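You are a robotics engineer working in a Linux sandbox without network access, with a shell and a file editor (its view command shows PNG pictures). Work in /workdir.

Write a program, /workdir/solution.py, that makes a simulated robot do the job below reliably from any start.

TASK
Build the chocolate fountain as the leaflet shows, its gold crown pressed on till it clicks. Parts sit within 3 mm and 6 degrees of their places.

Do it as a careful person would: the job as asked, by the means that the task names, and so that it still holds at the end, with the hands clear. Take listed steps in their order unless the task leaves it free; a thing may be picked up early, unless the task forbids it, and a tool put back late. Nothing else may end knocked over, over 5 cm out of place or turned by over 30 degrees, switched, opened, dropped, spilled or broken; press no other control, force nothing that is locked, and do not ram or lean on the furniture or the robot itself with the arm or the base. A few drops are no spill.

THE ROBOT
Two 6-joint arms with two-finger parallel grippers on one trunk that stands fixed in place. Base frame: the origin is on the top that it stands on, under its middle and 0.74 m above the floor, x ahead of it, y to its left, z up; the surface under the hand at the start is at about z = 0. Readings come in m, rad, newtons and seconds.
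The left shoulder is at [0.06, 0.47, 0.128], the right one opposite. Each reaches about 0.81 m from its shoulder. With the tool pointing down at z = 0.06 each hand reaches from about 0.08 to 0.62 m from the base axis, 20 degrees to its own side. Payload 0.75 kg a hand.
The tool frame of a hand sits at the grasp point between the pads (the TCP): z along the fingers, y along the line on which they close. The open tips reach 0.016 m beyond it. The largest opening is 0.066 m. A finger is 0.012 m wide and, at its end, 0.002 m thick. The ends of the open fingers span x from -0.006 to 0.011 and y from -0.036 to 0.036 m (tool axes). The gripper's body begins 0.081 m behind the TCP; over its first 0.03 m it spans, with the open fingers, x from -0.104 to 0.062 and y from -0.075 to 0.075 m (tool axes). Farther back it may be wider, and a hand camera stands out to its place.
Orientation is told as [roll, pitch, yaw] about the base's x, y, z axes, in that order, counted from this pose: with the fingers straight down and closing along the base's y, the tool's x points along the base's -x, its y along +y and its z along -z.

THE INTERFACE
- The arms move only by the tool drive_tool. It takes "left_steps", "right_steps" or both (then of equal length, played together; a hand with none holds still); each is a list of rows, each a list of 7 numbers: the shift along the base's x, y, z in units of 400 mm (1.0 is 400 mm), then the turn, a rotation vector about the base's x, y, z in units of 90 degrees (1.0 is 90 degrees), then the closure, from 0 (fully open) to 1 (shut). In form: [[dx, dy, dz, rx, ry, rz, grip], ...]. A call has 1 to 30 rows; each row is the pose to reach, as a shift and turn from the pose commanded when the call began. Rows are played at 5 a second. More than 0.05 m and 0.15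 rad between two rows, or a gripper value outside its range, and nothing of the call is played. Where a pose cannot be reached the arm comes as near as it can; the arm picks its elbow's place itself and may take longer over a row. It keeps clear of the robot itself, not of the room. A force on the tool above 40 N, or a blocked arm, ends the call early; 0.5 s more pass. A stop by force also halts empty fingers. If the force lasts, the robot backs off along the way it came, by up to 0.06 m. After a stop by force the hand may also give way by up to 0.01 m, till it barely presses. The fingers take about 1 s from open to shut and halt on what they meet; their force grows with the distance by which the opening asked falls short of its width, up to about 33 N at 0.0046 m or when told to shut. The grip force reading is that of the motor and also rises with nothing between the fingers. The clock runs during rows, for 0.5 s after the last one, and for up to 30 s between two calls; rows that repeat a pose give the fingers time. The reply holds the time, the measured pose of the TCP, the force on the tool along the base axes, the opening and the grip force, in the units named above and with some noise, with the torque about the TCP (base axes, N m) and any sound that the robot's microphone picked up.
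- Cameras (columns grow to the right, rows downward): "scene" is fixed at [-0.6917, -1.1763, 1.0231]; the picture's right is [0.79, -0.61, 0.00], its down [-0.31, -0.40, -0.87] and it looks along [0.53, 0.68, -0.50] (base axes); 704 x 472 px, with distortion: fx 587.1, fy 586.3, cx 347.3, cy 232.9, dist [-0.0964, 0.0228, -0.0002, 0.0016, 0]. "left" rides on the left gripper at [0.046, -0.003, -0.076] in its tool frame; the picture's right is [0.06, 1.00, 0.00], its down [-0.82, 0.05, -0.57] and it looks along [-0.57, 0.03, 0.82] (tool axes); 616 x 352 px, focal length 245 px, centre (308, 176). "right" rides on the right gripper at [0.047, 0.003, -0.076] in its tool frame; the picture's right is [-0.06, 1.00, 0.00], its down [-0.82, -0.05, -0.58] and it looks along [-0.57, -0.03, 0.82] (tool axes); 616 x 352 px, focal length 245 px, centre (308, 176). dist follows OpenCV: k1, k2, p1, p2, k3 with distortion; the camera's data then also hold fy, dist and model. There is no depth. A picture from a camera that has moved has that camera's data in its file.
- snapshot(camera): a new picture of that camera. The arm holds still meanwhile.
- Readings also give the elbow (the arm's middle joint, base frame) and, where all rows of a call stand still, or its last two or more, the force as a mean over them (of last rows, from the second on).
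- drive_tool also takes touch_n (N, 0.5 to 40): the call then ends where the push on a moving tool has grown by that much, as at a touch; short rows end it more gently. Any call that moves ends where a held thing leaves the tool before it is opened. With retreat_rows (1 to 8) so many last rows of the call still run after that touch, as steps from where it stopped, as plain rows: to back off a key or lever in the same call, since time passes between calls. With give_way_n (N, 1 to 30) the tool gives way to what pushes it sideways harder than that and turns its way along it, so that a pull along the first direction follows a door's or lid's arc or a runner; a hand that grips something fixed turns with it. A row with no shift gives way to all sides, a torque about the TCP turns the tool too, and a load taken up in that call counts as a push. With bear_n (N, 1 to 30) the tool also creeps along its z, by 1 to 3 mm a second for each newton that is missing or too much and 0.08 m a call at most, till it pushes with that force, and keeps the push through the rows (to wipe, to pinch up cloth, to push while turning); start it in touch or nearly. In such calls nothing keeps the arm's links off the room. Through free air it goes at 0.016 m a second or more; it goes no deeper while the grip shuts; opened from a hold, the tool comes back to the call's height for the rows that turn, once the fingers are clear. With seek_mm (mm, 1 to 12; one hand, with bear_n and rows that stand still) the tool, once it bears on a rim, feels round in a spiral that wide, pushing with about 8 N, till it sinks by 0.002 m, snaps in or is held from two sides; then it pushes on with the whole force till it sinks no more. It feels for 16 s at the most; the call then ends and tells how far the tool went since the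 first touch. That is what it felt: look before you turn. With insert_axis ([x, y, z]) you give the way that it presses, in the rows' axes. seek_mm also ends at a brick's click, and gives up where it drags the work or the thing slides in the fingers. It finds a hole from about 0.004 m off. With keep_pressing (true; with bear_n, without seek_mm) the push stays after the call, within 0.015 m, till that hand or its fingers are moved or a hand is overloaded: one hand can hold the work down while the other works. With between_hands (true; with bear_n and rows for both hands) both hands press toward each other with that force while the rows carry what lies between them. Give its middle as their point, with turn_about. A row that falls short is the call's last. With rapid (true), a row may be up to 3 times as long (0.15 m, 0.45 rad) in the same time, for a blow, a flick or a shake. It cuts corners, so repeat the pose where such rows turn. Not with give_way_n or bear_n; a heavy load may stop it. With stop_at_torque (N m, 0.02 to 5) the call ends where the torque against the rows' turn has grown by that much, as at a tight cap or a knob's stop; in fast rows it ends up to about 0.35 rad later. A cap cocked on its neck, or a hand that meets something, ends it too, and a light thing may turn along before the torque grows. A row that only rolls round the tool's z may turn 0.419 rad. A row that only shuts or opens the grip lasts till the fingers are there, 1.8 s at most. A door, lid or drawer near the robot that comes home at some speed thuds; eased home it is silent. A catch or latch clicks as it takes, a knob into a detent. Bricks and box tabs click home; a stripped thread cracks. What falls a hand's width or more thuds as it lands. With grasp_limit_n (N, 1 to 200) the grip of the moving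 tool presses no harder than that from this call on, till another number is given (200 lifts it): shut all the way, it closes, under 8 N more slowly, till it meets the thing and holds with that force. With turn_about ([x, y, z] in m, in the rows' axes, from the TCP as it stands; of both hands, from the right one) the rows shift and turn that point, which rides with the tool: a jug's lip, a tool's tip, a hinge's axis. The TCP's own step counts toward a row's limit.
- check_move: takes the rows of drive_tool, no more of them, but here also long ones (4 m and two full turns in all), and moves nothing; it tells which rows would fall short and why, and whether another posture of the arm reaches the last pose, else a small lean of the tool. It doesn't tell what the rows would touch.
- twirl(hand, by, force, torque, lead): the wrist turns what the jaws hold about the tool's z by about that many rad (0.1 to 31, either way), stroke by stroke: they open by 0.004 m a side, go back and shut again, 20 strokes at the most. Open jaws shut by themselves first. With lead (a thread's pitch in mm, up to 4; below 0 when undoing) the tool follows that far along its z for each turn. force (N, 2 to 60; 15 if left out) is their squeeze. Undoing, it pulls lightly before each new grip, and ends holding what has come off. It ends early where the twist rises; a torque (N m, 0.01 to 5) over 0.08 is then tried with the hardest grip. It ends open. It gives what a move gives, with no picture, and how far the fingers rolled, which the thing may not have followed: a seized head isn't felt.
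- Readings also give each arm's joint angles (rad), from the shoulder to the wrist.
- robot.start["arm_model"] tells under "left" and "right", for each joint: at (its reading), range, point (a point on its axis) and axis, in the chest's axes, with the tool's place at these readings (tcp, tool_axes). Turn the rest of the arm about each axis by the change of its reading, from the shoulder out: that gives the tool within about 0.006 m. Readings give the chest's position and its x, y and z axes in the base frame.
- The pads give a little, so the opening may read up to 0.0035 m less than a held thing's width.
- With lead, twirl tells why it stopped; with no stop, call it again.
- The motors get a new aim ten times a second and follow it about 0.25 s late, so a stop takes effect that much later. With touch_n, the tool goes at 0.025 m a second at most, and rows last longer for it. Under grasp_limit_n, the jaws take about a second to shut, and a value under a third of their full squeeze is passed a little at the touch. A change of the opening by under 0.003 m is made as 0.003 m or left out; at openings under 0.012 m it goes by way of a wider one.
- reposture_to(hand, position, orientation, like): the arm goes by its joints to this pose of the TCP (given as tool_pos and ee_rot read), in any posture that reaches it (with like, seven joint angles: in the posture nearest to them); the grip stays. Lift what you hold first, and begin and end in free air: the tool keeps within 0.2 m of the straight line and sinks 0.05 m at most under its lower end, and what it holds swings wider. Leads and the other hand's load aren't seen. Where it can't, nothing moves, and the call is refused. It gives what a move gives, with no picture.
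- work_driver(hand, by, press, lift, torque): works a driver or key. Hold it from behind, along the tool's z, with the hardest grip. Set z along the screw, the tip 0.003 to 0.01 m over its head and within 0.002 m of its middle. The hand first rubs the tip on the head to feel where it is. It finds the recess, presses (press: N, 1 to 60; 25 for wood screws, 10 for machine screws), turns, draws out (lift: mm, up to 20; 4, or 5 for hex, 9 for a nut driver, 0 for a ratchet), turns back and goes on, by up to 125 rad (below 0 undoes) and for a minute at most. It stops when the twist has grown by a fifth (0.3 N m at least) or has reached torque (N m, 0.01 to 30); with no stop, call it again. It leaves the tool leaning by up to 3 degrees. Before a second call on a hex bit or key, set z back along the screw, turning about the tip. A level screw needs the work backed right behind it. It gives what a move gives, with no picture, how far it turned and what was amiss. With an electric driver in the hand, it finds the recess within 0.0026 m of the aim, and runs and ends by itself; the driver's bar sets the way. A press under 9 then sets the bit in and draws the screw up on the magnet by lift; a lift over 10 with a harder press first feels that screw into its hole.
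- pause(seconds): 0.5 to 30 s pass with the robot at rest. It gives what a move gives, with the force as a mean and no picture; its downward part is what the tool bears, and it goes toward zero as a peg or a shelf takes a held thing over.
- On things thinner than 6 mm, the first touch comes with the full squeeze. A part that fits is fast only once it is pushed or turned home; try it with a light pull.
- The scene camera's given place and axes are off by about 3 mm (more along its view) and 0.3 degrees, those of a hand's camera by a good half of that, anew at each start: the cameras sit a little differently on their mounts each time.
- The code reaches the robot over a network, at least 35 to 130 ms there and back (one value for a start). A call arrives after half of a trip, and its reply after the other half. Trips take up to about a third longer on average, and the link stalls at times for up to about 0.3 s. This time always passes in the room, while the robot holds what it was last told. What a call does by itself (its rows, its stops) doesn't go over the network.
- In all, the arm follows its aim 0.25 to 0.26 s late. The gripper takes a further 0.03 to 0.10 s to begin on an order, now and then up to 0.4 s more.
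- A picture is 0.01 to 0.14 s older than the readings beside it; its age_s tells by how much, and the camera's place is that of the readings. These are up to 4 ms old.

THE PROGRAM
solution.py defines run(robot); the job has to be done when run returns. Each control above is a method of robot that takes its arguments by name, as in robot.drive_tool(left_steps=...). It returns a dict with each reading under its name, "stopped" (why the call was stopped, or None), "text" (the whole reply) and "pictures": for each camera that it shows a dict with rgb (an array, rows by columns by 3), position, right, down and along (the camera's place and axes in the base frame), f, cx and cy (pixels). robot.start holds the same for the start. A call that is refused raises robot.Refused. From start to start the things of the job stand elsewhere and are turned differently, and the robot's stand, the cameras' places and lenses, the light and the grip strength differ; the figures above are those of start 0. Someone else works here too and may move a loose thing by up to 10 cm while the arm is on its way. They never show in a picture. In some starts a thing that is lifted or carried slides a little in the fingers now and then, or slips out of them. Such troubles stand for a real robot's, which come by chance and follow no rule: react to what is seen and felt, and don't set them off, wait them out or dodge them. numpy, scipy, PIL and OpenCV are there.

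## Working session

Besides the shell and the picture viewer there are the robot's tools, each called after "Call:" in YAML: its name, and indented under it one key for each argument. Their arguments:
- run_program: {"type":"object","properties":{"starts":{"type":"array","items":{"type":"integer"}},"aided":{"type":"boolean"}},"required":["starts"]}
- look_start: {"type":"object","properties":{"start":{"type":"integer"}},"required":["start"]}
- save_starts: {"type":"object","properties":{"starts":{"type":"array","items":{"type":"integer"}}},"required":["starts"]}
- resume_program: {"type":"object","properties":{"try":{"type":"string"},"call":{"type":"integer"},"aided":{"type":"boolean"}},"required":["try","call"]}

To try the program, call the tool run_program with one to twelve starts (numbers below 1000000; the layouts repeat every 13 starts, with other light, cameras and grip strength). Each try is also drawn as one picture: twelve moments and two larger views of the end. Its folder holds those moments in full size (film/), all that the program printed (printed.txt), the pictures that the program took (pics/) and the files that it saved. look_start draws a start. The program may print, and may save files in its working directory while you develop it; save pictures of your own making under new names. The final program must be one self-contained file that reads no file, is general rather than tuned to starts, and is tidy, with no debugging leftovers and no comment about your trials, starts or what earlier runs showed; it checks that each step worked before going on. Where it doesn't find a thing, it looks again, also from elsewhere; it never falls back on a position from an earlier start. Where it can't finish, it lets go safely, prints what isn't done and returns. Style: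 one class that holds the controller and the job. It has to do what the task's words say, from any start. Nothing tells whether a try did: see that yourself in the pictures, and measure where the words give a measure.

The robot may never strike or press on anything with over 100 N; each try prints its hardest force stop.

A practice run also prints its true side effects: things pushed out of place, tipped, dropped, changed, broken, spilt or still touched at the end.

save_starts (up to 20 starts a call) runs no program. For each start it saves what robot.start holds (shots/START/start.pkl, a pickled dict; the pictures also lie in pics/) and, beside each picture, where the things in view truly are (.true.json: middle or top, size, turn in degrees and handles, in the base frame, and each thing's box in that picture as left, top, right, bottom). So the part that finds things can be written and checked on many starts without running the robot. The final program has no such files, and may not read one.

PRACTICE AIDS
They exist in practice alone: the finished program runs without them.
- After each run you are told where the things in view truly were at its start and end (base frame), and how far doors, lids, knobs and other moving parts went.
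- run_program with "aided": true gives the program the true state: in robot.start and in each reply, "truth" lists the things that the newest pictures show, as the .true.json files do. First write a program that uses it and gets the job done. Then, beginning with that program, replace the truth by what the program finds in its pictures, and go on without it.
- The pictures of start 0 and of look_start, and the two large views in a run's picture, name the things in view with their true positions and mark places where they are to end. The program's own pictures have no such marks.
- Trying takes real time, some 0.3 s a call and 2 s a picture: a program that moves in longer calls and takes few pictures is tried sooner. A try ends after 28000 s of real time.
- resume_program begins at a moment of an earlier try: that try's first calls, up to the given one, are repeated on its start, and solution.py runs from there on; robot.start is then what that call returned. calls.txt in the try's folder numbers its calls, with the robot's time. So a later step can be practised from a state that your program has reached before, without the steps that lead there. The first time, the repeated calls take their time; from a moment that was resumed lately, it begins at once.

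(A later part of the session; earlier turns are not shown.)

Call:
run_program:
  starts: [105,106,107,108,109,110]
  aided: true

```text
start 105: the program ran to its end; ended at 278 s after 263 calls; force stops 0; side effects: none; picture: runs/028_start105/film.png
truly, at the start (base frame, m): fountain basin middle [0.217, 0.223, 0.018], turned -105.0 degrees; auger middle [0.219, 0.389, 0.093], turned -93.0 degrees; fountain column middle [0.409, 0.449, 0.078], turned 158.0 degrees; large fountain tier middle [0.234, -0.208, 0.017], turned 36.0 degrees; medium fountain tier middle [0.312, -0.419, 0.016], turned 34.0 degrees; small fountain tier middle [0.451, -0.156, 0.014], turned -176.0 degrees; auger guide middle [0.474, -0.485, 0.017], turned -7.0 degrees; fountain crown middle [0.485, -0.307, 0.013], turned -177.0 degrees; fountain base middle [0.375, 0.0, 0.058], turned -90.0 degrees; fountain leaflet middle [0.624, 0.157, 0.133], turned -92.0 degrees; auger holder middle [0.219, 0.389, 0.017], turned -93.0 degrees
truly, at the end (base frame, m): fountain basin middle [0.376, 0.0, 0.088], turned -73.0 degrees; auger middle [0.219, 0.389, 0.093], turned -93.0 degrees; fountain column middle [0.409, 0.449, 0.078], turned 158.0 degrees; large fountain tier middle [0.234, -0.208, 0.017], turned 36.0 degrees; medium fountain tier middle [0.312, -0.419, 0.016], turned 34.0 degrees; small fountain tier middle [0.451, -0.156, 0.014], turned -176.0 degrees; auger guide middle [0.474, -0.485, 0.017], turned -7.0 degrees; fountain crown middle [0.485, -0.307, 0.013], turned -177.0 degrees; auger holder middle [0.219, 0.389, 0.017], turned -93.0 degrees; rose bush middle [0.265, 0.61, 0.033], turned -90.0 degrees; rose bush middle [0.33, 0.61, 0.033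], turned -90.0 degrees; podium middle [0.405, 0.61, 0.023], turned -90.0 degrees; parts holder middle [0.338, 0.67, 0.009], turned -90.0 degrees; purple racehorse middle [0.31, 0.715, 0.038], turned -90.0 degrees; red racehorse middle [0.36, 0.715, 0.038], turned -90.0 degrees; yellow racehorse middle [0.41, 0.715, 0.038], turned -90.0 degrees
Trouble with the basin: the basin is not where it was
Trouble with the auger: the auger is not where it was
Trouble with the auger: the auger is not where it was
Trouble with the auger: the auger is not where it was
Trouble with the auger: the auger is not where it was
Trouble with the auger: the auger is not where it was
Trouble with the auger: the auger is not where it was
Giving up: the auger could not be put on
Not done: auger, column, large tier, medium tier, small tier, crown, guide

start 106: the program ran to its end; ended at 263 s after 244 calls; force stops 0; side effects: none; picture: runs/028_start106/film.png
truly, at the start (base frame, m): fountain basin middle [0.17, 0.083, 0.018], turned 175.0 degrees; auger middle [0.175, 0.282, 0.093], turned -86.0 degrees; fountain column middle [0.358, 0.35, 0.078], turned -17.0 degrees; large fountain tier middle [0.246, -0.38, 0.017], turned -91.0 degrees; medium fountain tier middle [0.489, -0.549, 0.016], turned -26.0 degrees; small fountain tier middle [0.448, -0.329, 0.014], turned 139.0 degrees; auger guide middle [0.622, -0.156, 0.017], turned -85.0 degrees; fountain crown middle [0.154, -0.142, 0.013], turned -48.0 degrees; fountain base middle [0.375, -0.1, 0.058], turned -90.0 degrees; fountain leaflet middle [0.56, 0.221, 0.133], turned -90.0 degrees; auger holder middle [0.175, 0.282, 0.017], turned -86.0 degrees
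truly, at the end (base frame, m): fountain basin middle [0.375, -0.099, 0.088], turned 143.0 degrees; auger middle [0.175, 0.282, 0.093], turned -86.0 degrees; fountain column middle [0.358, 0.35, 0.078], turned -17.0 degrees; large fountain tier middle [0.246, -0.38, 0.017], turned -91.0 degrees; medium fountain tier middle [0.489, -0.549, 0.016], turned -26.0 degrees; small fountain tier middle [0.448, -0.329, 0.014], turned 139.0 degrees; auger guide middle [0.622, -0.156, 0.017], turned -85.0 degrees; fountain crown middle [0.154, -0.142, 0.013], turned -48.0 degrees; rose bush middle [0.265, 0.51, 0.033], turned -90.0 degrees; rose bush middle [0.33, 0.51, 0.033], turned -90.0 degrees; podium middle [0.405, 0.51, 0.023], turned -90.0 degrees; auger holder middle [0.175, 0.282, 0.017], turned -86.0 degrees; blue racehorse middle [0.26, 0.615, 0.038], turned -90.0 degrees; purple racehorse middle [0.31, 0.615, 0.038], turned -90.0 degrees; parts holder middle [0.338, 0.57, 0.009], turned -90.0 degrees; red racehorse middle [0.36, 0.615, 0.038], turned -90.0 degrees
Trouble with the auger: the auger is not where it was
Trouble with the auger: the auger is not where it was
Trouble with the auger: the auger is not where it was
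Trouble with the auger: the auger is not where it was
Trouble with the auger: the auger is not where it was
Trouble with the auger: the auger is not where it was
Giving up: the auger could not be put on
Not done: auger, column, large tier, medium tier, small tier, crown, guide

start 107: the program ran to its end; ended at 261 s after 239 calls; force stops 0; side effects: none; picture: runs/028_start107/film.png
truly, at the start (base frame, m): fountain basin middle [0.292, 0.222, 0.018], turned 93.0 degrees; auger middle [0.123, 0.263, 0.093], turned -81.0 degrees; fountain column middle [0.375, 0.506, 0.078], turned -112.0 degrees; large fountain tier middle [0.229, -0.192, 0.017], turned -88.0 degrees; medium fountain tier middle [0.221, -0.379, 0.016], turned 48.0 degrees; small fountain tier middle [0.387, -0.177, 0.014], turned 56.0 degrees; auger guide middle [0.518, -0.28, 0.017], turned -113.0 degrees; fountain crown middle [0.482, -0.403, 0.013], turned 120.0 degrees; fountain base middle [0.275, 0.0, 0.058], turned -90.0 degrees; fountain leaflet middle [0.533, 0.239, 0.133], turned -88.0 degrees; auger holder middle [0.123, 0.263, 0.017], turned -81.0 degrees
truly, at the end (base frame, m): fountain basin middle [0.275, -0.001, 0.088], turned 114.0 degrees; auger middle [0.123, 0.263, 0.093], turned -81.0 degrees; fountain column middle [0.375, 0.506, 0.078], turned -112.0 degrees; large fountain tier middle [0.229, -0.192, 0.017], turned -88.0 degrees; medium fountain tier middle [0.221, -0.379, 0.016], turned 48.0 degrees; small fountain tier middle [0.387, -0.177, 0.014], turned 56.0 degrees; auger guide middle [0.518, -0.28, 0.017], turned -113.0 degrees; fountain crown middle [0.482, -0.403, 0.013], turned 120.0 degrees; rose bush middle [0.23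, 0.61, 0.033], turned -90.0 degrees; podium middle [0.305, 0.61, 0.023], turned -90.0 degrees; rose bush middle [0.165, 0.61, 0.033], turned -90.0 degrees; auger holder middle [0.123, 0.263, 0.017], turned -81.0 degrees; fountain leaflet middle [0.533, 0.239, 0.133], turned -88.0 degrees; parts holder middle [0.238, 0.67, 0.009], turned -90.0 degrees; red racehorse middle [0.26, 0.715, 0.038], turned -90.0 degrees; yellow racehorse middle [0.31, 0.715, 0.038], turned -90.0 degrees
Trouble with the auger: the auger is not where it was
Trouble with the auger: the auger is not where it was
Trouble with the auger: the auger is not where it was
Trouble with the auger: the auger is not where it was
Trouble with the auger: the auger is not where it was
Trouble with the auger: the auger is not where it was
Giving up: the auger could not be put on
Not done: auger, column, large tier, medium tier, small tier, crown, guide

start 108: the program ran to its end; ended at 256 s after 234 calls; force stops 0; side effects: none; picture: runs/028_start108/film.png
truly, at the start (base frame, m): fountain basin middle [0.224, 0.26, 0.018], turned 179.0 degrees; auger middle [0.294, 0.444, 0.093], turned -119.0 degrees; fountain column middle [0.377, 0.276, 0.078], turned -116.0 degrees; large fountain tier middle [0.151, -0.063, 0.017], turned -97.0 degrees; medium fountain tier middle [0.14, -0.235, 0.016], turned -153.0 degrees; small fountain tier middle [0.513, -0.079, 0.014], turned 97.0 degrees; auger guide middle [0.274, -0.481, 0.017], turned -113.0 degrees; fountain crown middle [0.306, -0.161, 0.013], turned 135.0 degrees; fountain base middle [0.325, 0.05, 0.058], turned -90.0 degrees; fountain leaflet middle [0.561, 0.252, 0.133], turned -92.0 degrees; auger holder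 middle [0.294, 0.444, 0.017], turned -119.0 degrees
truly, at the end (base frame, m): fountain basin middle [0.324, 0.05, 0.088], turned -144.0 degrees; auger middle [0.294, 0.444, 0.093], turned -119.0 degrees; fountain column middle [0.377, 0.276, 0.078], turned -116.0 degrees; large fountain tier middle [0.151, -0.063, 0.017], turned -97.0 degrees; medium fountain tier middle [0.14, -0.235, 0.016], turned -153.0 degrees; small fountain tier middle [0.513, -0.079, 0.014], turned 97.0 degrees; fountain crown middle [0.306, -0.161, 0.013], turned 135.0 degrees; auger holder middle [0.294, 0.444, 0.017], turned -119.0 degrees; rose bush middle [0.28, 0.66, 0.033], turned -90.0 degrees; fountain leaflet middle [0.561, 0.252, 0.133], turned -92.0 degrees; rose bush middle [0.215, 0.66, 0.033], turned -90.0 degrees; podium middle [0.355, 0.66, 0.023], turned -90.0 degrees
Trouble with the auger: the auger is not where it was
Trouble with the auger: the auger is not where it was
Trouble with the auger: the auger is not where it was
Trouble with the auger: the auger is not where it was
Trouble with the auger: the auger is not where it was
Trouble with the auger: the auger is not where it was
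Giving up: the auger could not be put on
Not done: auger, column, large tier, medium tier, small tier, crown, guide

start 109: the program ran to its end; ended at 266 s after 239 calls; force stops 0; side effects: none; picture: runs/028_start109/film.png
truly, at the start (base frame, m): fountain basin middle [0.387, 0.178, 0.018], turned 179.0 degrees; auger middle [0.325, 0.356, 0.093], turned -112.0 degrees; fountain column middle [0.194, 0.11, 0.078], turned -81.0 degrees; large fountain tier middle [0.272, -0.233, 0.017], turned 173.0 degrees; medium fountain tier middle [0.222, -0.468, 0.016], turned -167.0 degrees; small fountain tier middle [0.48, -0.401, 0.014], turned -2.0 degrees; auger guide middle [0.573, -0.125, 0.017], turned 109.0 degrees; fountain crown middle [0.443, -0.206, 0.013], turned 51.0 degrees; fountain base middle [0.375, -0.05, 0.058], turned -90.0 degrees; fountain leaflet middle [0.631, 0.173, 0.133], turned -91.0 degrees; auger holder middle [0.325, 0.356, 0.017], turned -112.0 degrees
truly, at the end (base frame, m): fountain basin middle [0.375, -0.049, 0.088], turned 123.0 degrees; auger middle [0.325, 0.356, 0.093], turned -112.0 degrees; fountain column middle [0.194, 0.11, 0.078], turned -81.0 degrees; large fountain tier middle [0.272, -0.233, 0.017], turned 173.0 degrees; medium fountain tier middle [0.222, -0.468, 0.016], turned -167.0 degrees; small fountain tier middle [0.48, -0.401, 0.014], turned -2.0 degrees; auger guide middle [0.573, -0.125, 0.017], turned 109.0 degrees; fountain crown middle [0.443, -0.206, 0.013], turned 51.0 degrees; auger holder middle [0.325, 0.356, 0.017], turned -112.0 degrees; rose bush middle [0.265, 0.56, 0.033], turned -90.0 degrees; rose bush middle [0.33, 0.56, 0.033], turned -90.0 degrees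; podium middle [0.405, 0.56, 0.023], turned -90.0 degrees; blue racehorse middle [0.26, 0.665, 0.038], turned -90.0 degrees; purple racehorse middle [0.31, 0.665, 0.038], turned -90.0 degrees; parts holder middle [0.338, 0.62, 0.009], turned -90.0 degrees; red racehorse middle [0.36, 0.665, 0.038], turned -90.0 degrees
Trouble with the auger: the auger is not where it was
Trouble with the auger: the auger is not where it was
Trouble with the auger: the auger is not where it was
Trouble with the auger: the auger is not where it was
Trouble with the auger: the auger is not where it was
Trouble with the auger: the auger is not where it was
Giving up: the auger could not be put on
Not done: auger, column, large tier, medium tier, small tier, crown, guide

start 110: the program ran to its end; ended at 263 s after 244 calls; force stops 0; side effects: none; picture: runs/028_start110/film.png
truly, at the start (base frame, m): fountain basin middle [0.169, 0.098, 0.018], turned -79.0 degrees; auger middle [0.205, 0.294, 0.093], turned -123.0 degrees; fountain column middle [0.383, 0.339, 0.078], turned -41.0 degrees; large fountain tier middle [0.095, -0.179, 0.017], turned 82.0 degrees; medium fountain tier middle [0.41, -0.536, 0.016], turned 57.0 degrees; small fountain tier middle [0.449, -0.268, 0.014], turned 173.0 degrees; auger guide middle [0.236, -0.332, 0.017], turned 177.0 degrees; fountain crown middle [0.5, -0.39, 0.013], turned 6.0 degrees; rose bush middle [0.33, 0.51, 0.033], turned -90.0 degrees; podium middle [0.405, 0.51, 0.023], turned -90.0 degrees; rose bush middle [0.265, 0.51, 0.033], turned -90.0 degrees; yellow racehorse middle [0.41, 0.615, 0.038], turned -90.0 degrees; red racehorse middle [0.36, 0.615, 0.038], turned -90.0 degrees; parts holder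 middle [0.338, 0.57, 0.009], turned -90.0 degrees; finish banner middle [0.51, 0.57, 0.013], turned -90.0 degrees; fountain base middle [0.375, -0.1, 0.058], turned -90.0 degrees
truly, at the end (base frame, m): fountain basin middle [0.375, -0.099, 0.088], turned -114.0 degrees; auger middle [0.205, 0.294, 0.093], turned -123.0 degrees; fountain column middle [0.383, 0.339, 0.078], turned -41.0 degrees; large fountain tier middle [0.095, -0.179, 0.017], turned 82.0 degrees; medium fountain tier middle [0.41, -0.536, 0.016], turned 57.0 degrees; small fountain tier middle [0.449, -0.268, 0.014], turned 173.0 degrees; auger guide middle [0.236, -0.332, 0.017], turned 177.0 degrees; fountain crown middle [0.5, -0.39, 0.013], turned 6.0 degrees; rose bush middle [0.265, 0.51, 0.033], turned -90.0 degrees; rose bush middle [0.33, 0.51, 0.033], turned -90.0 degrees; auger holder middle [0.205, 0.294, 0.017], turned -123.0 degrees; podium middle [0.405, 0.51, 0.023], turned -90.0 degrees; parts holder middle [0.338, 0.57, 0.009], turned -90.0 degrees; fountain base middle [0.375, -0.1, 0.058], turned -90.0 degrees; finish banner middle [0.51, 0.57, 0.013], turned -90.0 degrees
Trouble with the auger: the auger is not where it was
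Trouble with the auger: the auger is not where it was
Trouble with the auger: the auger is not where it was
Trouble with the auger: the auger is not where it was
Trouble with the auger: the auger is not where it was
Trouble with the auger: the auger is not where it was
Giving up: the auger could not be put on
Not done: auger, column, large tier, medium tier, small tier, crown, guide
```

```bash
cd /workdir; cut -c1-200 runs/028_start106/log.txt | awk '/MARK added basin/,0' | head -30; echo; cut -c1-200 runs/028_start105/log.txt | awk '/MARK explored/,/MARK picked/' | head -50
```

```text
MARK added basin call 126 t=146.1
   ! 127 check_move None ['every row is in reach']
PLAN auger left tilt 49 yaw 0 space 51 q [101.5 -18.3 147.5 -50.7  72.6 127.3]
  drive 129 left cmd [0. 0. 0.]  got [ 0.   0.  -0.1] [-0. -0.  0.] gap 66.0 F [0.1 2.4 1.3]  
    fit 132 left holder+0 n97 sc 0.83 sur 4.9 [-2.9 -0.8  1.9] [-0.  -0.4 -0. ]
    fit 132 left holder+0 n97 sc 0.83 sur 0.5 [-3.  -0.7  1.7] [ 0.  -0.1 -0.1]
    fit 134 left holder+0 none
    fit 134 left holder+0 none
PRINT Trouble with the auger: the auger is not where it was
RECOVER 134 auger None
  drive 135 left cmd [0. 0. 0.]  got [ 0.5 -0.1 -0.1] [-0.1 -0.4 -0.1] gap 66.0 F [ 1.  -1.2  3. ]  
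  drive 136 right cmd [0. 0. 0.]  got [ 0.1 -0.3  0.1] [ 0.1  0.  -0. ] gap 65.8 F [0.1 0.5 0.9]  
    fit 140 left holder+0 n83 sc 0.77 sur 1.2 [-0.1 -1.2  2.7] [0.8 0.1 0.1]
    fit 143 left holder+0 n83 sc 0.83 sur 2.3 [-1.9 -1.   1.9] [ 0.2 -0.2  0.1]
    fit 147 left holder+0 n88 sc 0.77 sur 3.9 [-1.7  1.5  1.3] [-0.5 -0.4 -0.2]
   ! 148 check_move None ['every row is in reach']
PLAN auger left tilt 49 yaw 0 space 51 q [101.2 -18.1 147.7 -50.8  72.1 127.4]
  drive 150 left cmd [0. 0. 0.]  got [-0.  -0.  -0.1] [-0.  0.  0.] gap 66.0 F [ 2.9 -4.   4. ]  
    fit 153 left holder+0 n95 sc 0.81 sur 1.0 [-0.6 -0.9  0.7] [-0.  -0.1  0.1]
    fit 153 left holder+0 n95 sc 0.81 sur 0.2 [-0.6 -0.9  0.7] [-0.  0.  0.]
    fit 155 left holder+0 none
    fit 155 left holder+0 none
PRINT Trouble with the auger: the auger is not where it was
RECOVER 155 auger None
  drive 156 left cmd [0. 0. 0.]  got [ 0.4  0.1 -0.1] [-0.1 -0.4 -0.4] gap 66.0 F [ 0.3 -2.7  3.4]  
  drive 157 right cmd [0. 0. 0.]  got [0. 0. 0.] [0. 0. 0.] gap 65.8 F [ 1.2  0.2 -0.4]  
    fit 161 left holder+0 n83 sc 0.77 sur 0.4 [ 0.4 -0.8  2. ] [0.3 0.1 0.1]
    fit 164 left holder+0 n84 sc 0.81 sur 2.2 [-1.7 -0.7  1.9] [ 0.2 -0.2  0.1]
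    fit 168 left holder+0 n88 sc 0.75 sur 1.6 [-0.8  0.9  0.4] [-0.4 -0.2 -0.1]
   ! 169 check_move None ['every row is in reach']

MARK explored call 63 t=56.2
   ! 64 check_move None ['every row is in reach']
PLAN basin left tilt 30 yaw 345 space 58 q [ 74.9  -3.9 143.8 -50.   34.6 100.6]
  drive 66 left cmd [0. 0. 0.]  got [ 0. -0. -0.] [-0.  -0.1  0. ] gap 65.9 F [ 2.1 -1.6  1.7]  
    fit 69 left basin+0 n639 sc 0.72 sur 1.1 [ 0.9  0.2 -1. ] [0.2 0.1 0.1]
    fit 69 left basin+0 n639 sc 0.72 sur 0.7 [ 0.9  0.2 -1. ] [0.2 0.1 0.1]
    fit 71 left basin+0 n658 sc 0.69 sur 1.1 [-0.2  0.  -1. ] [0.2 0.  0.1]
    fit 71 left basin+0 n658 sc 0.69 sur 0.6 [-0.2  0.  -1. ] [0.2 0.  0.1]
  drive 72 left cmd [ 1.2  0.  -2.5] [ 0. -0. -0.] got [ 2.  -0.5 -2.6] [-0.1 -0.2 -0.3] gap 65.9 F [-2.4 -1.6  6.2]  
    fit 73 left basin+0 n663 sc 0.68 sur 1.3 [-0.3  0.2 -0.7] [ 0.1  0.  -0.1]
    fit 73 left basin+0 n663 sc 0.68 sur 0.7 [-0.3  0.2 -0.7] [ 0.1 -0.  -0. ]
   MOVED 74 fountain basin [0.217, 0.223, 0.018] [0.298, 0.204, 0.018] 0
  drive 74 left cmd [ 20.8  -5.4 -38.7] [0. 0. 0.] got [ 21.9  -5.9 -37.7] [-0.2 -0.1  0.3] gap 65.9 F [-0.8 -1.7  6.9]  
    fit 75 left basin+0 n794 sc 0.08 sur 22.0 [ 0.8 -2.6  0.3] [0.7 0.  0.2]
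    fit 75 left basin+0 n794 sc 0.07 sur 36.1 [13.6 17.7 36.1] [-0.4 -0.  -0.1]
PRINT Trouble with the basin: the basin is not where it was
RECOVER 75 basin None
  drive 76 left cmd [0. 0. 0.]  got [ 0.   0.3 -0.3] [ 0.1 -0.  -0.1] gap 65.9 F [-1.6 -0.6  5.8]  
  drive 77 right cmd [0. 0. 0.]  got [ 0.  -0.1  0.1] [ 0. -0.  0.] gap 65.9 F [ 1.4  0.7 -2.9]  
    fit 80 left basin+0 n442 sc 0.69 sur 0.2 [ 0.5 -0.4  0.5] [-0.1  0.1  0. ]
    fit 82 left basin+0 n487 sc 0.61 sur 0.7 [-0.1 -0.5  0.4] [-0.3 -0.  -0. ]
    fit 85 left basin+0 n469 sc 0.74 sur 0.9 [0.7 0.8 0.4] [0.1 0.  0. ]
   ! 86 check_move None ['every row is in reach']
PLAN basin left tilt 30 yaw 270 space 58 q [ 36.5   4.8 131.9  46.9  33.4 -91.3]
  drive 88 left cmd [0. 0. 0.]  got [-0.1  0.  -0. ] [0.  0.  0.1] gap 65.9 F [ 5.6 -3.2  1.9]  
    fit 90 left basin+0 n641 sc 0.82 sur 0.4 [ 0.2  0.4 -0.2] [0.1 0.  0. ]
    fit 90 left basin+0 n641 sc 0.82 sur 0.2 [ 0.2  0.4 -0.2] [0.1 0.  0. ]
    fit 92 left basin+0 n659 sc 0.81 sur 0.4 [ 0.1  0.  -0.7] [-0.  0. -0.]
    fit 92 left basin+0 n659 sc 0.81 sur 0.2 [ 0.1  0.  -0.7] [-0. -0. -0.]
  drive 93 left cmd [-0.5 -1.5 -5. ] [-0.  0.  0.] got [-0.6 -1.6 -5.9] [-0.2  0.   0.1] gap 65.9 F [2.6 0.8 6.1]  
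    fit 94 left basin+0 n671 sc 0.80 sur 0.5 [-0.1 -0.1 -0. ] [-0.1  0.   0. ]
    fit 94 left basin+0 n671 sc 0.80 sur 0.3 [-0.1 -0.1 -0. ] [-0.1  0.   0. ]
  drive 95 left cmd [  0.1 -22.3 -38.1] [-0.  0.  0.] got [  0.2 -22.5 -38.1] [0.2 0.  0.2] gap 65.9 F [ 2.1 -0.7  5.4]  
    fit 96 left basin+0 n794 sc 0.85 sur 0.1 [-0.2  0.1  0. ] [ 0. -0. -0.]
    fit 96 left basin+0 n794 sc 0.85 sur 0.0 [-0.2  0.1  0. ] [ 0. -0. -0.]
  drive 97 left cmd [ -0.3 -13.3 -23.4] [-0.  0. -0.] got [  0.7 -13.1 -24. ] [0.1 0.1 0.1] gap 65.9 F [1.5 1.2 5.3]  
    fit 98 left basin+0 n818 sc 0.79 sur 0.6 [ 0.2  0.1 -0.1] [ 0.  -0.1 -0.1]
    fit 98 left basin+0 n818 sc 0.79 sur 0.4 [ 0.2  0.1 -0.1] [ 0.  -0.1 -0.1]
  drive 99 left cmd [ -0.8  -9.2 -14.9] [-0.  0. -0.] got [ -1.2  -8.1 -14.8] [0.1 0.1 0.1] gap 65.9 F [1.3 1.4 4.8]  
  drive 100 left cmd [0. 0. 0.]  got [ 0.3 -0.6 -0.2] [-0.1 -0.2  0.1] gap 30.2 F [1.  1.8 6.9]  
    fit 101 left basin+0 n559 sc 0.75 sur 0.0 [-0.2  0.   0.1] [-0. -0. -0.]
    fit 101 left basin+0 n559 sc 0.75 sur 0.0 [-0.   0.   0.1] [-0.   0.4 -0.2]
  drive 102 left cmd [ 0.  0. 60.] [0. 0. 0.] got [-6.2  3.8 43.6] [ 1.6  2.2 -0.4] gap 30.2 F [ -0.7  -0.4 -10.7]  
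  drive 103 left cmd [ 6.2 -3.8 16.4] [-1.6 -2.2  0.4] got [ 6.1 -3.9 15.1] [-1.4 -1.8  0.5] gap 30.2 F [  0.1   0.3 -10.9]  
    fit 104 left basin+0 n561 sc 0.69 sur 72.2 [-0.2  0.8 -0.5] [-1.5  0.2  1.2]
    fit 104 left basin+0 n561 sc 0.70 sur 0.7 [-0.2  0.8 -0.5] [-1.5  0.2  1.3]
MARK picked basin call 104 t=123.5
```

```bash
cd /workdir && wc -l dev/src/*.py && cat dev/src/a_geom.py dev/src/b_shapes.py
```

```text
  216 dev/src/a_geom.py
  154 dev/src/b_shapes.py
  179 dev/src/c_vision.py
   36 dev/src/d_plan.py
  226 dev/src/e_state.py
  198 dev/src/f_move.py
  147 dev/src/g_find.py
   94 dev/src/h_pick.py
  137 dev/src/i_place.py
   67 dev/src/j_job.py
 1454 total
"""Builds the chocolate fountain: basin, auger, column, three tiers, crown and guide go onto the base.

One Kalman filter holds the arms' unknown errors and the poses of all things. It is fed by fitting
the things' outlines to the hand cameras' pictures. One hand carries a part while the other watches.
Lengths are in metres, except in the tables of shapes and grips, which are in millimetres.
"""
import itertools
from types import SimpleNamespace as Record

import cv2
import numpy as np
from scipy.spatial import ConvexHull
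from scipy.spatial.transform import Rotation

MM = 1e-3
DEG = np.pi / 180
UP = np.array([0.0, 0.0, 1.0])
FINGERS_DOWN = np.diag([-1.0, 1.0, -1.0])


# ---------------------------------------------------------------- poses (4 x 4, also in batches)

def about(axis, angle):
    """Rotation about the y (1) or z (2) axis."""
    angle = np.asarray(angle, float)
    i, j = (axis + 1) % 3, (axis + 2) % 3
    R = np.zeros(angle.shape + (3, 3))
    R[..., axis, axis] = 1
    R[..., i, i] = R[..., j, j] = np.cos(angle)
    R[..., j, i] = np.sin(angle)
    R[..., i, j] = -R[..., j, i]
    return R


def rotation(vector):
    return cv2.Rodrigues(np.array(vector, float))[0]


def rotation_vector(R):
    return Rotation.from_matrix(R).as_rotvec()


def attitude(yaw, tilt):
    """Tool axes with level jaws and the fingers leaning from the vertical by tilt, toward yaw."""
    return about(2, yaw) @ about(1, -np.asarray(tilt)) @ FINGERS_DOWN


def pose(place, R=np.eye(3)):
    place = np.asarray(place, float)
    T = np.zeros(np.broadcast_shapes(place.shape[:-1], R.shape[:-2]) + (4, 4))
    T[..., :3, :3], T[..., :3, 3], T[..., 3, 3] = R, place, 1
    return T


def inverse(T):
    return pose(-T[:3, 3] @ T[:3, :3], T[:3, :3].T)


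def carry(T, points):
    return points @ np.swapaxes(T[..., :3, :3], -1, -2) + T[..., None, :3, 3]


def shifted(T, step):
    return pose(T[..., :3, 3] + step, T[..., :3, :3])


def backed(T, distance):
    """Tool poses drawn back along the fingers."""
    return shifted(T, -distance * T[..., :3, 2])


def motion(twist, centre):
    """The pose change that shifts by twist[:3] and turns by twist[3:] about centre."""
    R = rotation(twist[3:])
    return pose(centre + twist[:3] - R @ centre, R)


def twist_between(start, end, centre):
    change = end @ inverse(start)
    return np.r_[carry(change, centre[None])[0] - centre, rotation_vector(change[:3, :3])]


def twist_basis(centre, axes=np.eye(3)):
    """Columns: the twists about the origin of unit shifts along, and turns about, axes at centre."""
    return np.block([[axes, np.cross(centre, axes.T).T], [np.zeros((3, 3)), axes]])


def tilt_of(T):
    return np.arccos(np.clip(T[2, 2], -1, 1))


def yaw_of(vector):
    return np.arctan2(vector[..., 1], vector[..., 0])


def wrap(angle, period=2 * np.pi):
    return (angle + period / 2) % period - period / 2


def unit(vectors):
    return vectors / (np.linalg.norm(vectors, axis=-1, keepdims=True) + 1e-12)


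# ---------------------------------------------------------------- the arms

HANDS = ("left", "right")
OTHER = {"left": "right", "right": "left"}
SIDE = {"left": 1, "right": -1}
SHOULDER = {hand: np.array([0.06, 0.47 * SIDE[hand], 0.128]) for hand in HANDS}
UPPER_ARM, FOREARM, WRIST_TO_TOOL = np.array([0.0595, 0.0, 0.3]), 0.3, 0.1998
JOINT_LOW = np.array([-3.054, -1.815, 0.035, -3.054, -1.833, -3.054])
JOINT_HIGH = np.array([3.054, 1.222, 3.107, 3.054, 2.199, 3.054])
LINK_WEIGHTS = (7.8, 7.8, 8.8)
OPENING = 0.066


def chain(hand, q):
    """The tool's pose, and each joint's origin and axis, at the joint angles q."""
    sense = -SIDE[hand]
    turret = about(2, sense * q[..., 0])
    upper = turret @ about(1, q[..., 1])
    fore = upper @ about(1, q[..., 2])
    fork = fore @ about(2, sense * q[..., 3])
    tool = fork @ about(1, q[..., 4]) @ about(2, sense * q[..., 5])
    elbow = SHOULDER[hand] + upper @ UPPER_ARM
    wrist = elbow + FOREARM * fore[..., 2]
    shoulder = np.broadcast_to(SHOULDER[hand], elbow.shape)
    origins = np.stack([shoulder, shoulder, elbow, wrist, wrist, wrist], -2)
    axes = np.stack([sense * turret[..., 2], turret[..., 1], turret[..., 1],
                     sense * fore[..., 2], fork[..., 1], sense * tool[..., 2]], -2)
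    return pose(wrist + WRIST_TO_TOOL * tool[..., 2], tool), origins, axes


def joint_angles(hand, T):
    """Joint angles for tool poses, the wrist always bent to the same side; NaN out of reach."""
    sense, R = -SIDE[hand], T[..., :3, :3]
    wrist = T[..., :3, 3] - WRIST_TO_TOOL * R[..., 2] - SHOULDER[hand]
    upper, crank = np.linalg.norm(UPPER_ARM), np.arctan2(UPPER_ARM[0], UPPER_ARM[2])
    cosine = ((wrist ** 2).sum(-1) - upper ** 2 - FOREARM ** 2) / (2 * upper * FOREARM)
    fold = np.arccos(np.where(np.abs(cosine) < 1, cosine, np.nan))
    heading = np.arctan2(wrist[..., 1], wrist[..., 0])
    lean = (np.arctan2(np.hypot(wrist[..., 0], wrist[..., 1]), wrist[..., 2])
            - np.arctan2(FOREARM * np.sin(fold), upper + FOREARM * cosine) - crank)
    M = np.swapaxes(about(2, heading) @ about(1, lean + fold + crank), -1, -2) @ R
    return np.stack([sense * heading, lean, fold + crank,
                     sense * np.arctan2(M[..., 1, 2], M[..., 0, 2]), np.arccos(np.clip(M[..., 2, 2], -1, 1)),
                     sense * np.arctan2(M[..., 2, 1], -M[..., 2, 0])], -1)


def gravity_torques(hand, q):
    """Torque on joints 1 to 4 from the arm's own weight, and from one newton in the jaws."""
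    tool, origins, axes = chain(hand, q)

    def lever(point):
        return (np.cross(point - origins, -UP) * axes).sum(1)[1:5]

    centres = (origins[1:3].mean(0), origins[2:4].mean(0), tool[:3, 3] - 0.11 * tool[:3, 2])
    borne = ([1, 0, 0, 0], [1, 1, 0, 0], [1, 1, 1, 1])
    own = sum(weight * lever(centre) * by for weight, centre, by in zip(LINK_WEIGHTS, centres, borne))
    return own, lever(tool[:3, 3])


def half_spaces(corners):
    return np.unique(ConvexHull(corners).equations.round(6), axis=0)


def hand_hulls(gap):
    """Convex pieces of a hand, as corners in the tool's frame."""
    tip = [(x, y, 14) for x in (-3, 10) for y in (0, 2)] + [
        (-11, 0, -50), (-26, 27, -50), (23, 0, -50), (23, 27, -50)]
    knee = [(x, y, z) for x, z in ((-11, -50), (30, -51), (15, -66), (17, -81), (-17, -81)) for y in (0, 26)]
    fingers = [(np.array(piece) * MM + [0, gap / 2, 0]) * [1, side, 1]
               for piece in (tip, knee) for side in (1, -1)]
    boxes = (((-30, 30), (-75, 75), (-115, -81)), ((-104, 64), (-28, 28), (-140, -81)),
             ((-40, 40), (-40, 40), (-230, -115)))
    return fingers + [np.array(list(itertools.product(*box))) * MM for box in boxes]


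def finger_balls(gap):
    """Rows of x, y, z and radius in the tool's frame."""
    balls = []
    for t in np.linspace(0, 1, 7):
        radius = 2 + 12 * t
        for x, side in itertools.product((-2 - 10 * t, 9 + 7 * t), (1, -1)):
            balls.append((x, side * (gap / 2 / MM + radius), 13 - 75 * t, radius))
    return np.array(balls) * MM


PALM_BALLS = MM * np.array(
    [(x, y, -96, 15) for x in (-15, 0, 15) for y in np.linspace(-60, 60, 7)]
    + [(x, y, -98, 17) for x in np.linspace(-87, 45, 8) for y in (-14, 14)]
    + [(46, 0, -78, 16), (-78, 0, -125, 28), (-40, 0, -125, 30), (35, 0, -120, 27)]
    + [(0, 0, z, 42) for z in (-130, -165, -200)])


def arm_balls(hand, q, gap):
    """The fingers, the palm, the forearm and the upper arm, each as balls in the arm's frame."""
    tool, origins, _ = chain(hand, q)
    share = np.linspace(0, 1, 7)[:, None]

    def with_radius(centres, radius):
        return np.concatenate([centres, np.broadcast_to(radius, centres.shape[:-1])[..., None]], -1)

    def link(a, b):
        return with_radius(origins[..., a:a + 1, :] * (1 - share) + origins[..., b:b + 1, :] * share, 0.04)

    fingers, palm = (with_radius(carry(tool, b[:, :3]), b[:, 3]) for b in (finger_balls(gap), PALM_BALLS))
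    return fingers, palm, link(2, 3), link(1, 2)


def ball_gap(a, b):
    """The least distance between each set of balls in a and the balls b."""
    apart = (a[..., :3] ** 2).sum(-1)[..., None] + (b[:, :3] ** 2).sum(1) - 2 * a[..., :3] @ b[:, :3].T
    return (np.sqrt(np.maximum(apart, 0)) - a[..., 3:] - b[:, 3]).min((-1, -2))


# ---------------------------------------------------------------- the things

SHARP, ROUND, UNSEEN = 1, 0, -1
FIELD_REACH = 120


def turned(profile, tint=None, probes=(), helix=None, solid=None):
    """A turned thing. profile: radius, height and kind of edge, counter-clockwise round its section.

    probes are rings that show the colour tint; solid is the section that hides and blocks, if other.
    """
    rows = np.array(profile + profile[:1], float)
    section = rows[:, :2] if solid is None else np.array(solid + solid[:1], float)
    r, z = rows[:, 0] * MM, rows[:, 1] * MM
    normals = unit(np.c_[np.diff(z), -np.diff(r)])
    radius, height = section.max(0)
    field = np.ones((int(height) + 2 * FIELD_REACH, int(radius) + FIELD_REACH), np.uint8)
    cv2.fillPoly(field, [np.round(section + [0, FIELD_REACH]).astype(np.int32)], 0)
    return Record(r=r, z=z, kind=rows[:, 2], normals=normals, section=section * MM, radius=radius * MM,
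                  height=height * MM, tint=tint, probes=np.array(probes) * MM, helix=helix, clarity=0.7 if helix else 1,
                  field=cv2.distanceTransform(field, cv2.DIST_L2, cv2.DIST_MASK_PRECISE) * MM)


def tier(radius, height, bore):
    collar, shoulder = bore + 3, height - 11
    dome = [(radius + (collar - radius) * t,
             0.6 + (shoulder - 0.6) * t * (1 + (1 - t) * (1.35 + 0.95 * (1 - 2 * t))), ROUND)
            for t in (0, 0.08, 0.18, 0.3, 0.45, 0.6, 0.8)]
    return turned([(radius - 2, 0, UNSEEN), (radius, 0, SHARP)] + dome + [
        (collar, shoulder, SHARP), (collar, height, SHARP), (bore, height, SHARP), (bore, height - 13.4, SHARP),
        (collar, height - 13.5, UNSEEN), (0.75 * radius, 0.55 * shoulder, UNSEEN)])


SHAPES = {
    "base": turned([(0, 0.5, UNSEEN), (77.8, 0.5, SHARP), (77.9, 12, ROUND), (76.4, 35, ROUND), (72.4, 63.4, ROUND),
                    (69.2, 69.4, ROUND), (62.3, 70, SHARP), (7.9, 70, SHARP), (7.9, 100.4, ROUND),
                    (6.5, 102, UNSEEN), (4.5, 102, UNSEEN), (4.5, 115, UNSEEN), (0, 115, UNSEEN)],
                   "red", [(68, 69)]),
    "basin": turned([(8.2, 0, UNSEEN), (68.7, 0, SHARP), (89, 31.8, ROUND), (90.9, 32.8, SHARP), (90.9, 35, SHARP),
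                     (85.3, 35, SHARP), (69, 6.2, SHARP), (65, 4, UNSEEN), (15.5, 4, SHARP),
                     (15.5, 28.3, ROUND), (13.8, 30, SHARP), (8.2, 30, SHARP)]),
    "holder": turned([(0, 0, UNSEEN), (35.8, 0, SHARP), (35.8, 7.6, SHARP), (8, 7.7, UNSEEN), (8, 20, UNSEEN),
                      (0, 20, UNSEEN)], "dark", [(27, 7.6)]),
    "auger": turned([(0, 0, UNSEEN), (13.6, 0, SHARP), (13.6, 17.5, SHARP), (6.9, 17.6, UNSEEN), (6.9, 120, SHARP),
                     (3, 120, ROUND), (3, 142, ROUND), (1.5, 145, ROUND), (0, 145, UNSEEN)],
                    helix=(13.5 * MM, 14 * MM, 6.75, (115 * MM, 117 * MM)),
                    solid=[(0, 0), (13.5, 0), (13.5, 117), (7, 117), (7, 120), (3, 120), (3, 145), (0, 145)]),
    "column": turned([(15.8, 0, UNSEEN), (26.45, 0, SHARP), (26.45, 58, SHARP), (23.95, 58, SHARP),
                      (23.95, 93, SHARP), (21.45, 93, SHARP), (21.45, 125, SHARP), (18.95, 125, SHARP),
                      (18.95, 155, SHARP), (15.8, 155, SHARP)]),
    "large tier": tier(67.4, 34, 24.4),
    "medium tier": tier(54.6, 31, 21.9),
    "small tier": tier(42.7, 28, 19.4),
    "crown": turned([(19.5, 0, UNSEEN), (23, 0, SHARP), (23, 16, ROUND), (29, 26, SHARP), (26, 26, SHARP),
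                     (20, 16, ROUND), (20, 15, SHARP), (16, 15, SHARP), (16, 10, SHARP), (19.5, 10, UNSEEN)],
                    "gold", [(24, 23)]),
    "guide": turned([(3.4, 0, UNSEEN), (13.8, 0, SHARP), (13.8, 7.8, UNSEEN), (18.5, 7.8, SHARP),
                     (18.5, 10.8, SHARP), (10, 10.8, ROUND), (10, 34, SHARP), (3.4, 34, SHARP)],
                    "dark", [(14, 10.8), (6, 34)]),
}
LABEL_RADIUS, LABEL_HEIGHTS, LABEL_SPAN = 76.4 * MM, (31 * MM, 36 * MM, 41 * MM), 60
LEAFLET_FACE = np.array([(-96, -210, 0), (-96, 210, 0), (39, 210, 265), (39, -210, 265)]) * MM
LEAFLET_HULL = half_spaces(np.vstack([LEAFLET_FACE, LEAFLET_FACE[:2] * [-1, 1, 1]]))
MAST_FOOT = turned([(0, 0, UNSEEN), (55, 0, UNSEEN), (55, 600, UNSEEN), (0, 600, UNSEEN)])
ARM_FOOT = turned([(0, 0, UNSEEN), (105, 0, UNSEEN), (105, 25, UNSEEN), (70, 25, UNSEEN), (70, 150, UNSEEN),
                   (0, 150, UNSEEN)])
FIXTURES = [(MAST_FOOT, pose([0, 0, 0]))] + [(ARM_FOOT, pose(SHOULDER[hand] * [1, 1, 0])) for hand in HANDS]


def distance_to(shape, T, points):
    """Distance of points from a turned thing at T, cut off at about FIELD_REACH."""
    local = (points - T[:3, 3]) @ T[:3, :3] / MM
    rows, columns = shape.field.shape
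    row = np.clip(local[..., 2] + FIELD_REACH + 0.5, 0, rows - 1).astype(int)
    column = np.minimum(np.hypot(local[..., 0], local[..., 1]) + 0.5, columns - 1).astype(int)
    return shape.field[row, column]


def ring(radius, height, angles):
    return np.c_[radius * np.cos(angles), radius * np.sin(angles), np.broadcast_to(height, angles.shape)]


def surface_balls(shape):
    """Small balls that cover a turned thing."""
    corners, angles = shape.section, np.arange(12) * np.pi / 6
    stops = [a + (b - a) * t for a, b in zip(corners, corners[1:])
             for t in np.arange(0, 1, 0.03 / np.linalg.norm(b - a))]
    points = np.vstack([ring(r, z, angles) for r, z in stops])
    return np.c_[points, np.full(len(points), 0.04 * shape.radius)]


def hidden_by_turned(section, points, eye, skin=0.25 * MM, start=1.2 * MM):
    """Which points a turned solid hides from the eye; both are given in its frame."""
    ray = eye - points
    length = np.linalg.norm(ray, axis=1, keepdims=True)
    (x, y, z), (dx, dy, dz) = points.T[..., None], (ray / length).T[..., None]
    step = np.diff(section, axis=0)
    inward = skin * unit(np.c_[-step[:, 1], step[:, 0]])
    (r0, z0), (r1, z1) = (section[:-1] + inward).T, (section[1:] + inward).T
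    flat = np.abs(z1 - z0) < 1e-6
    with np.errstate(all="ignore"):
        t = (z0 - z) / dz
        r = np.hypot(x + t * dx, y + t * dy)
        hit = flat & (t > start) & (t < length) & (np.abs(r - (r0 + r1) / 2) < np.abs(r1 - r0) / 2 - skin)
        slope = (r1 - r0) / (z1 - z0)
        here = r0 + slope * (z - z0)
        a, b = dx * dx + dy * dy - (slope * dz) ** 2, x * dx + y * dy - here * slope * dz
        root = np.sqrt(b * b - a * (x * x + y * y - here * here))
        for t in ((root - b) / a, (-root - b) / a):
            hit |= ~flat & (t > start) & (t < length) & ((z + t * dz - z0) * (z + t * dz - z1) < 0)
    return hit.any(1)


def hidden_by_hull(planes, points):
    """Which points a convex solid hides from an eye at the origin."""
    along = points @ planes[:, :3].T
    with np.errstate(all="ignore"):
        t = -planes[:, 3] / along
    return np.where(along < 0, t, 0).max(1).clip(0) < np.where(along > 0, t, 1).min(1).clip(None, 1)


def outline(shape, eye, spacing):
    """Points and tangents of the edges that a turned thing shows to the eye, all in its frame."""
    r, z, (nr, nz) = shape.r, shape.z, shape.normals.T
    away, bearing = np.hypot(eye[0], eye[1]), np.arctan2(eye[1], eye[0])
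    points, tangents = [], []
    for i in range(len(nr)):
        if r[i] > 0 and shape.kind[i] != UNSEEN:
            angles = np.linspace(0, 2 * np.pi, max(12, int(2 * np.pi * r[i] / spacing)), endpoint=False)
            before, after = (nr[j] * (away * np.cos(angles - bearing) - r[i]) + nz[j] * (eye[2] - z[i]) > 0
                             for j in (i - 1, i))
            angles = angles[before | after if shape.kind[i] == SHARP else before ^ after]
            points.append(ring(r[i], z[i], angles))
            tangents.append(ring(1, 0, angles + np.pi / 2))
        if nr[i] > 0.05 and max(shape.kind[i:i + 2]) != UNSEEN:
            cosine = (nr[i] * r[i] - nz[i] * (eye[2] - z[i])) / (nr[i] * away + 1e-12)
            if abs(cosine) < 1:
                count = max(1, int(np.hypot(r[i + 1] - r[i], z[i + 1] - z[i]) / spacing))
                t = np.tile((np.arange(count) + 0.5) / count, 2)
                angles = bearing + np.repeat([1, -1], count) * np.arccos(cosine)
                points.append(ring(r[i] + (r[i + 1] - r[i]) * t, z[i] + (z[i + 1] - z[i]) * t, angles))
                tangents.append(ring(-nz[i], nr[i], angles))
    if shape.helix:
        radius, pitch, turns, tops = shape.helix
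        angles = -np.arange(0, 2 * np.pi * turns, spacing / radius)
        angles = angles[away * np.cos(angles - bearing) > radius]
        for top in tops:
            points.append(ring(radius, top + pitch * angles / (2 * np.pi), angles))
            tangents.append(unit(ring(radius, pitch / (2 * np.pi), angles + np.pi / 2)))
    points, tangents = np.vstack(points), np.vstack(tangents)
    seen = ~hidden_by_turned(np.c_[r, z], points, eye)
    return points[seen], tangents[seen]
```

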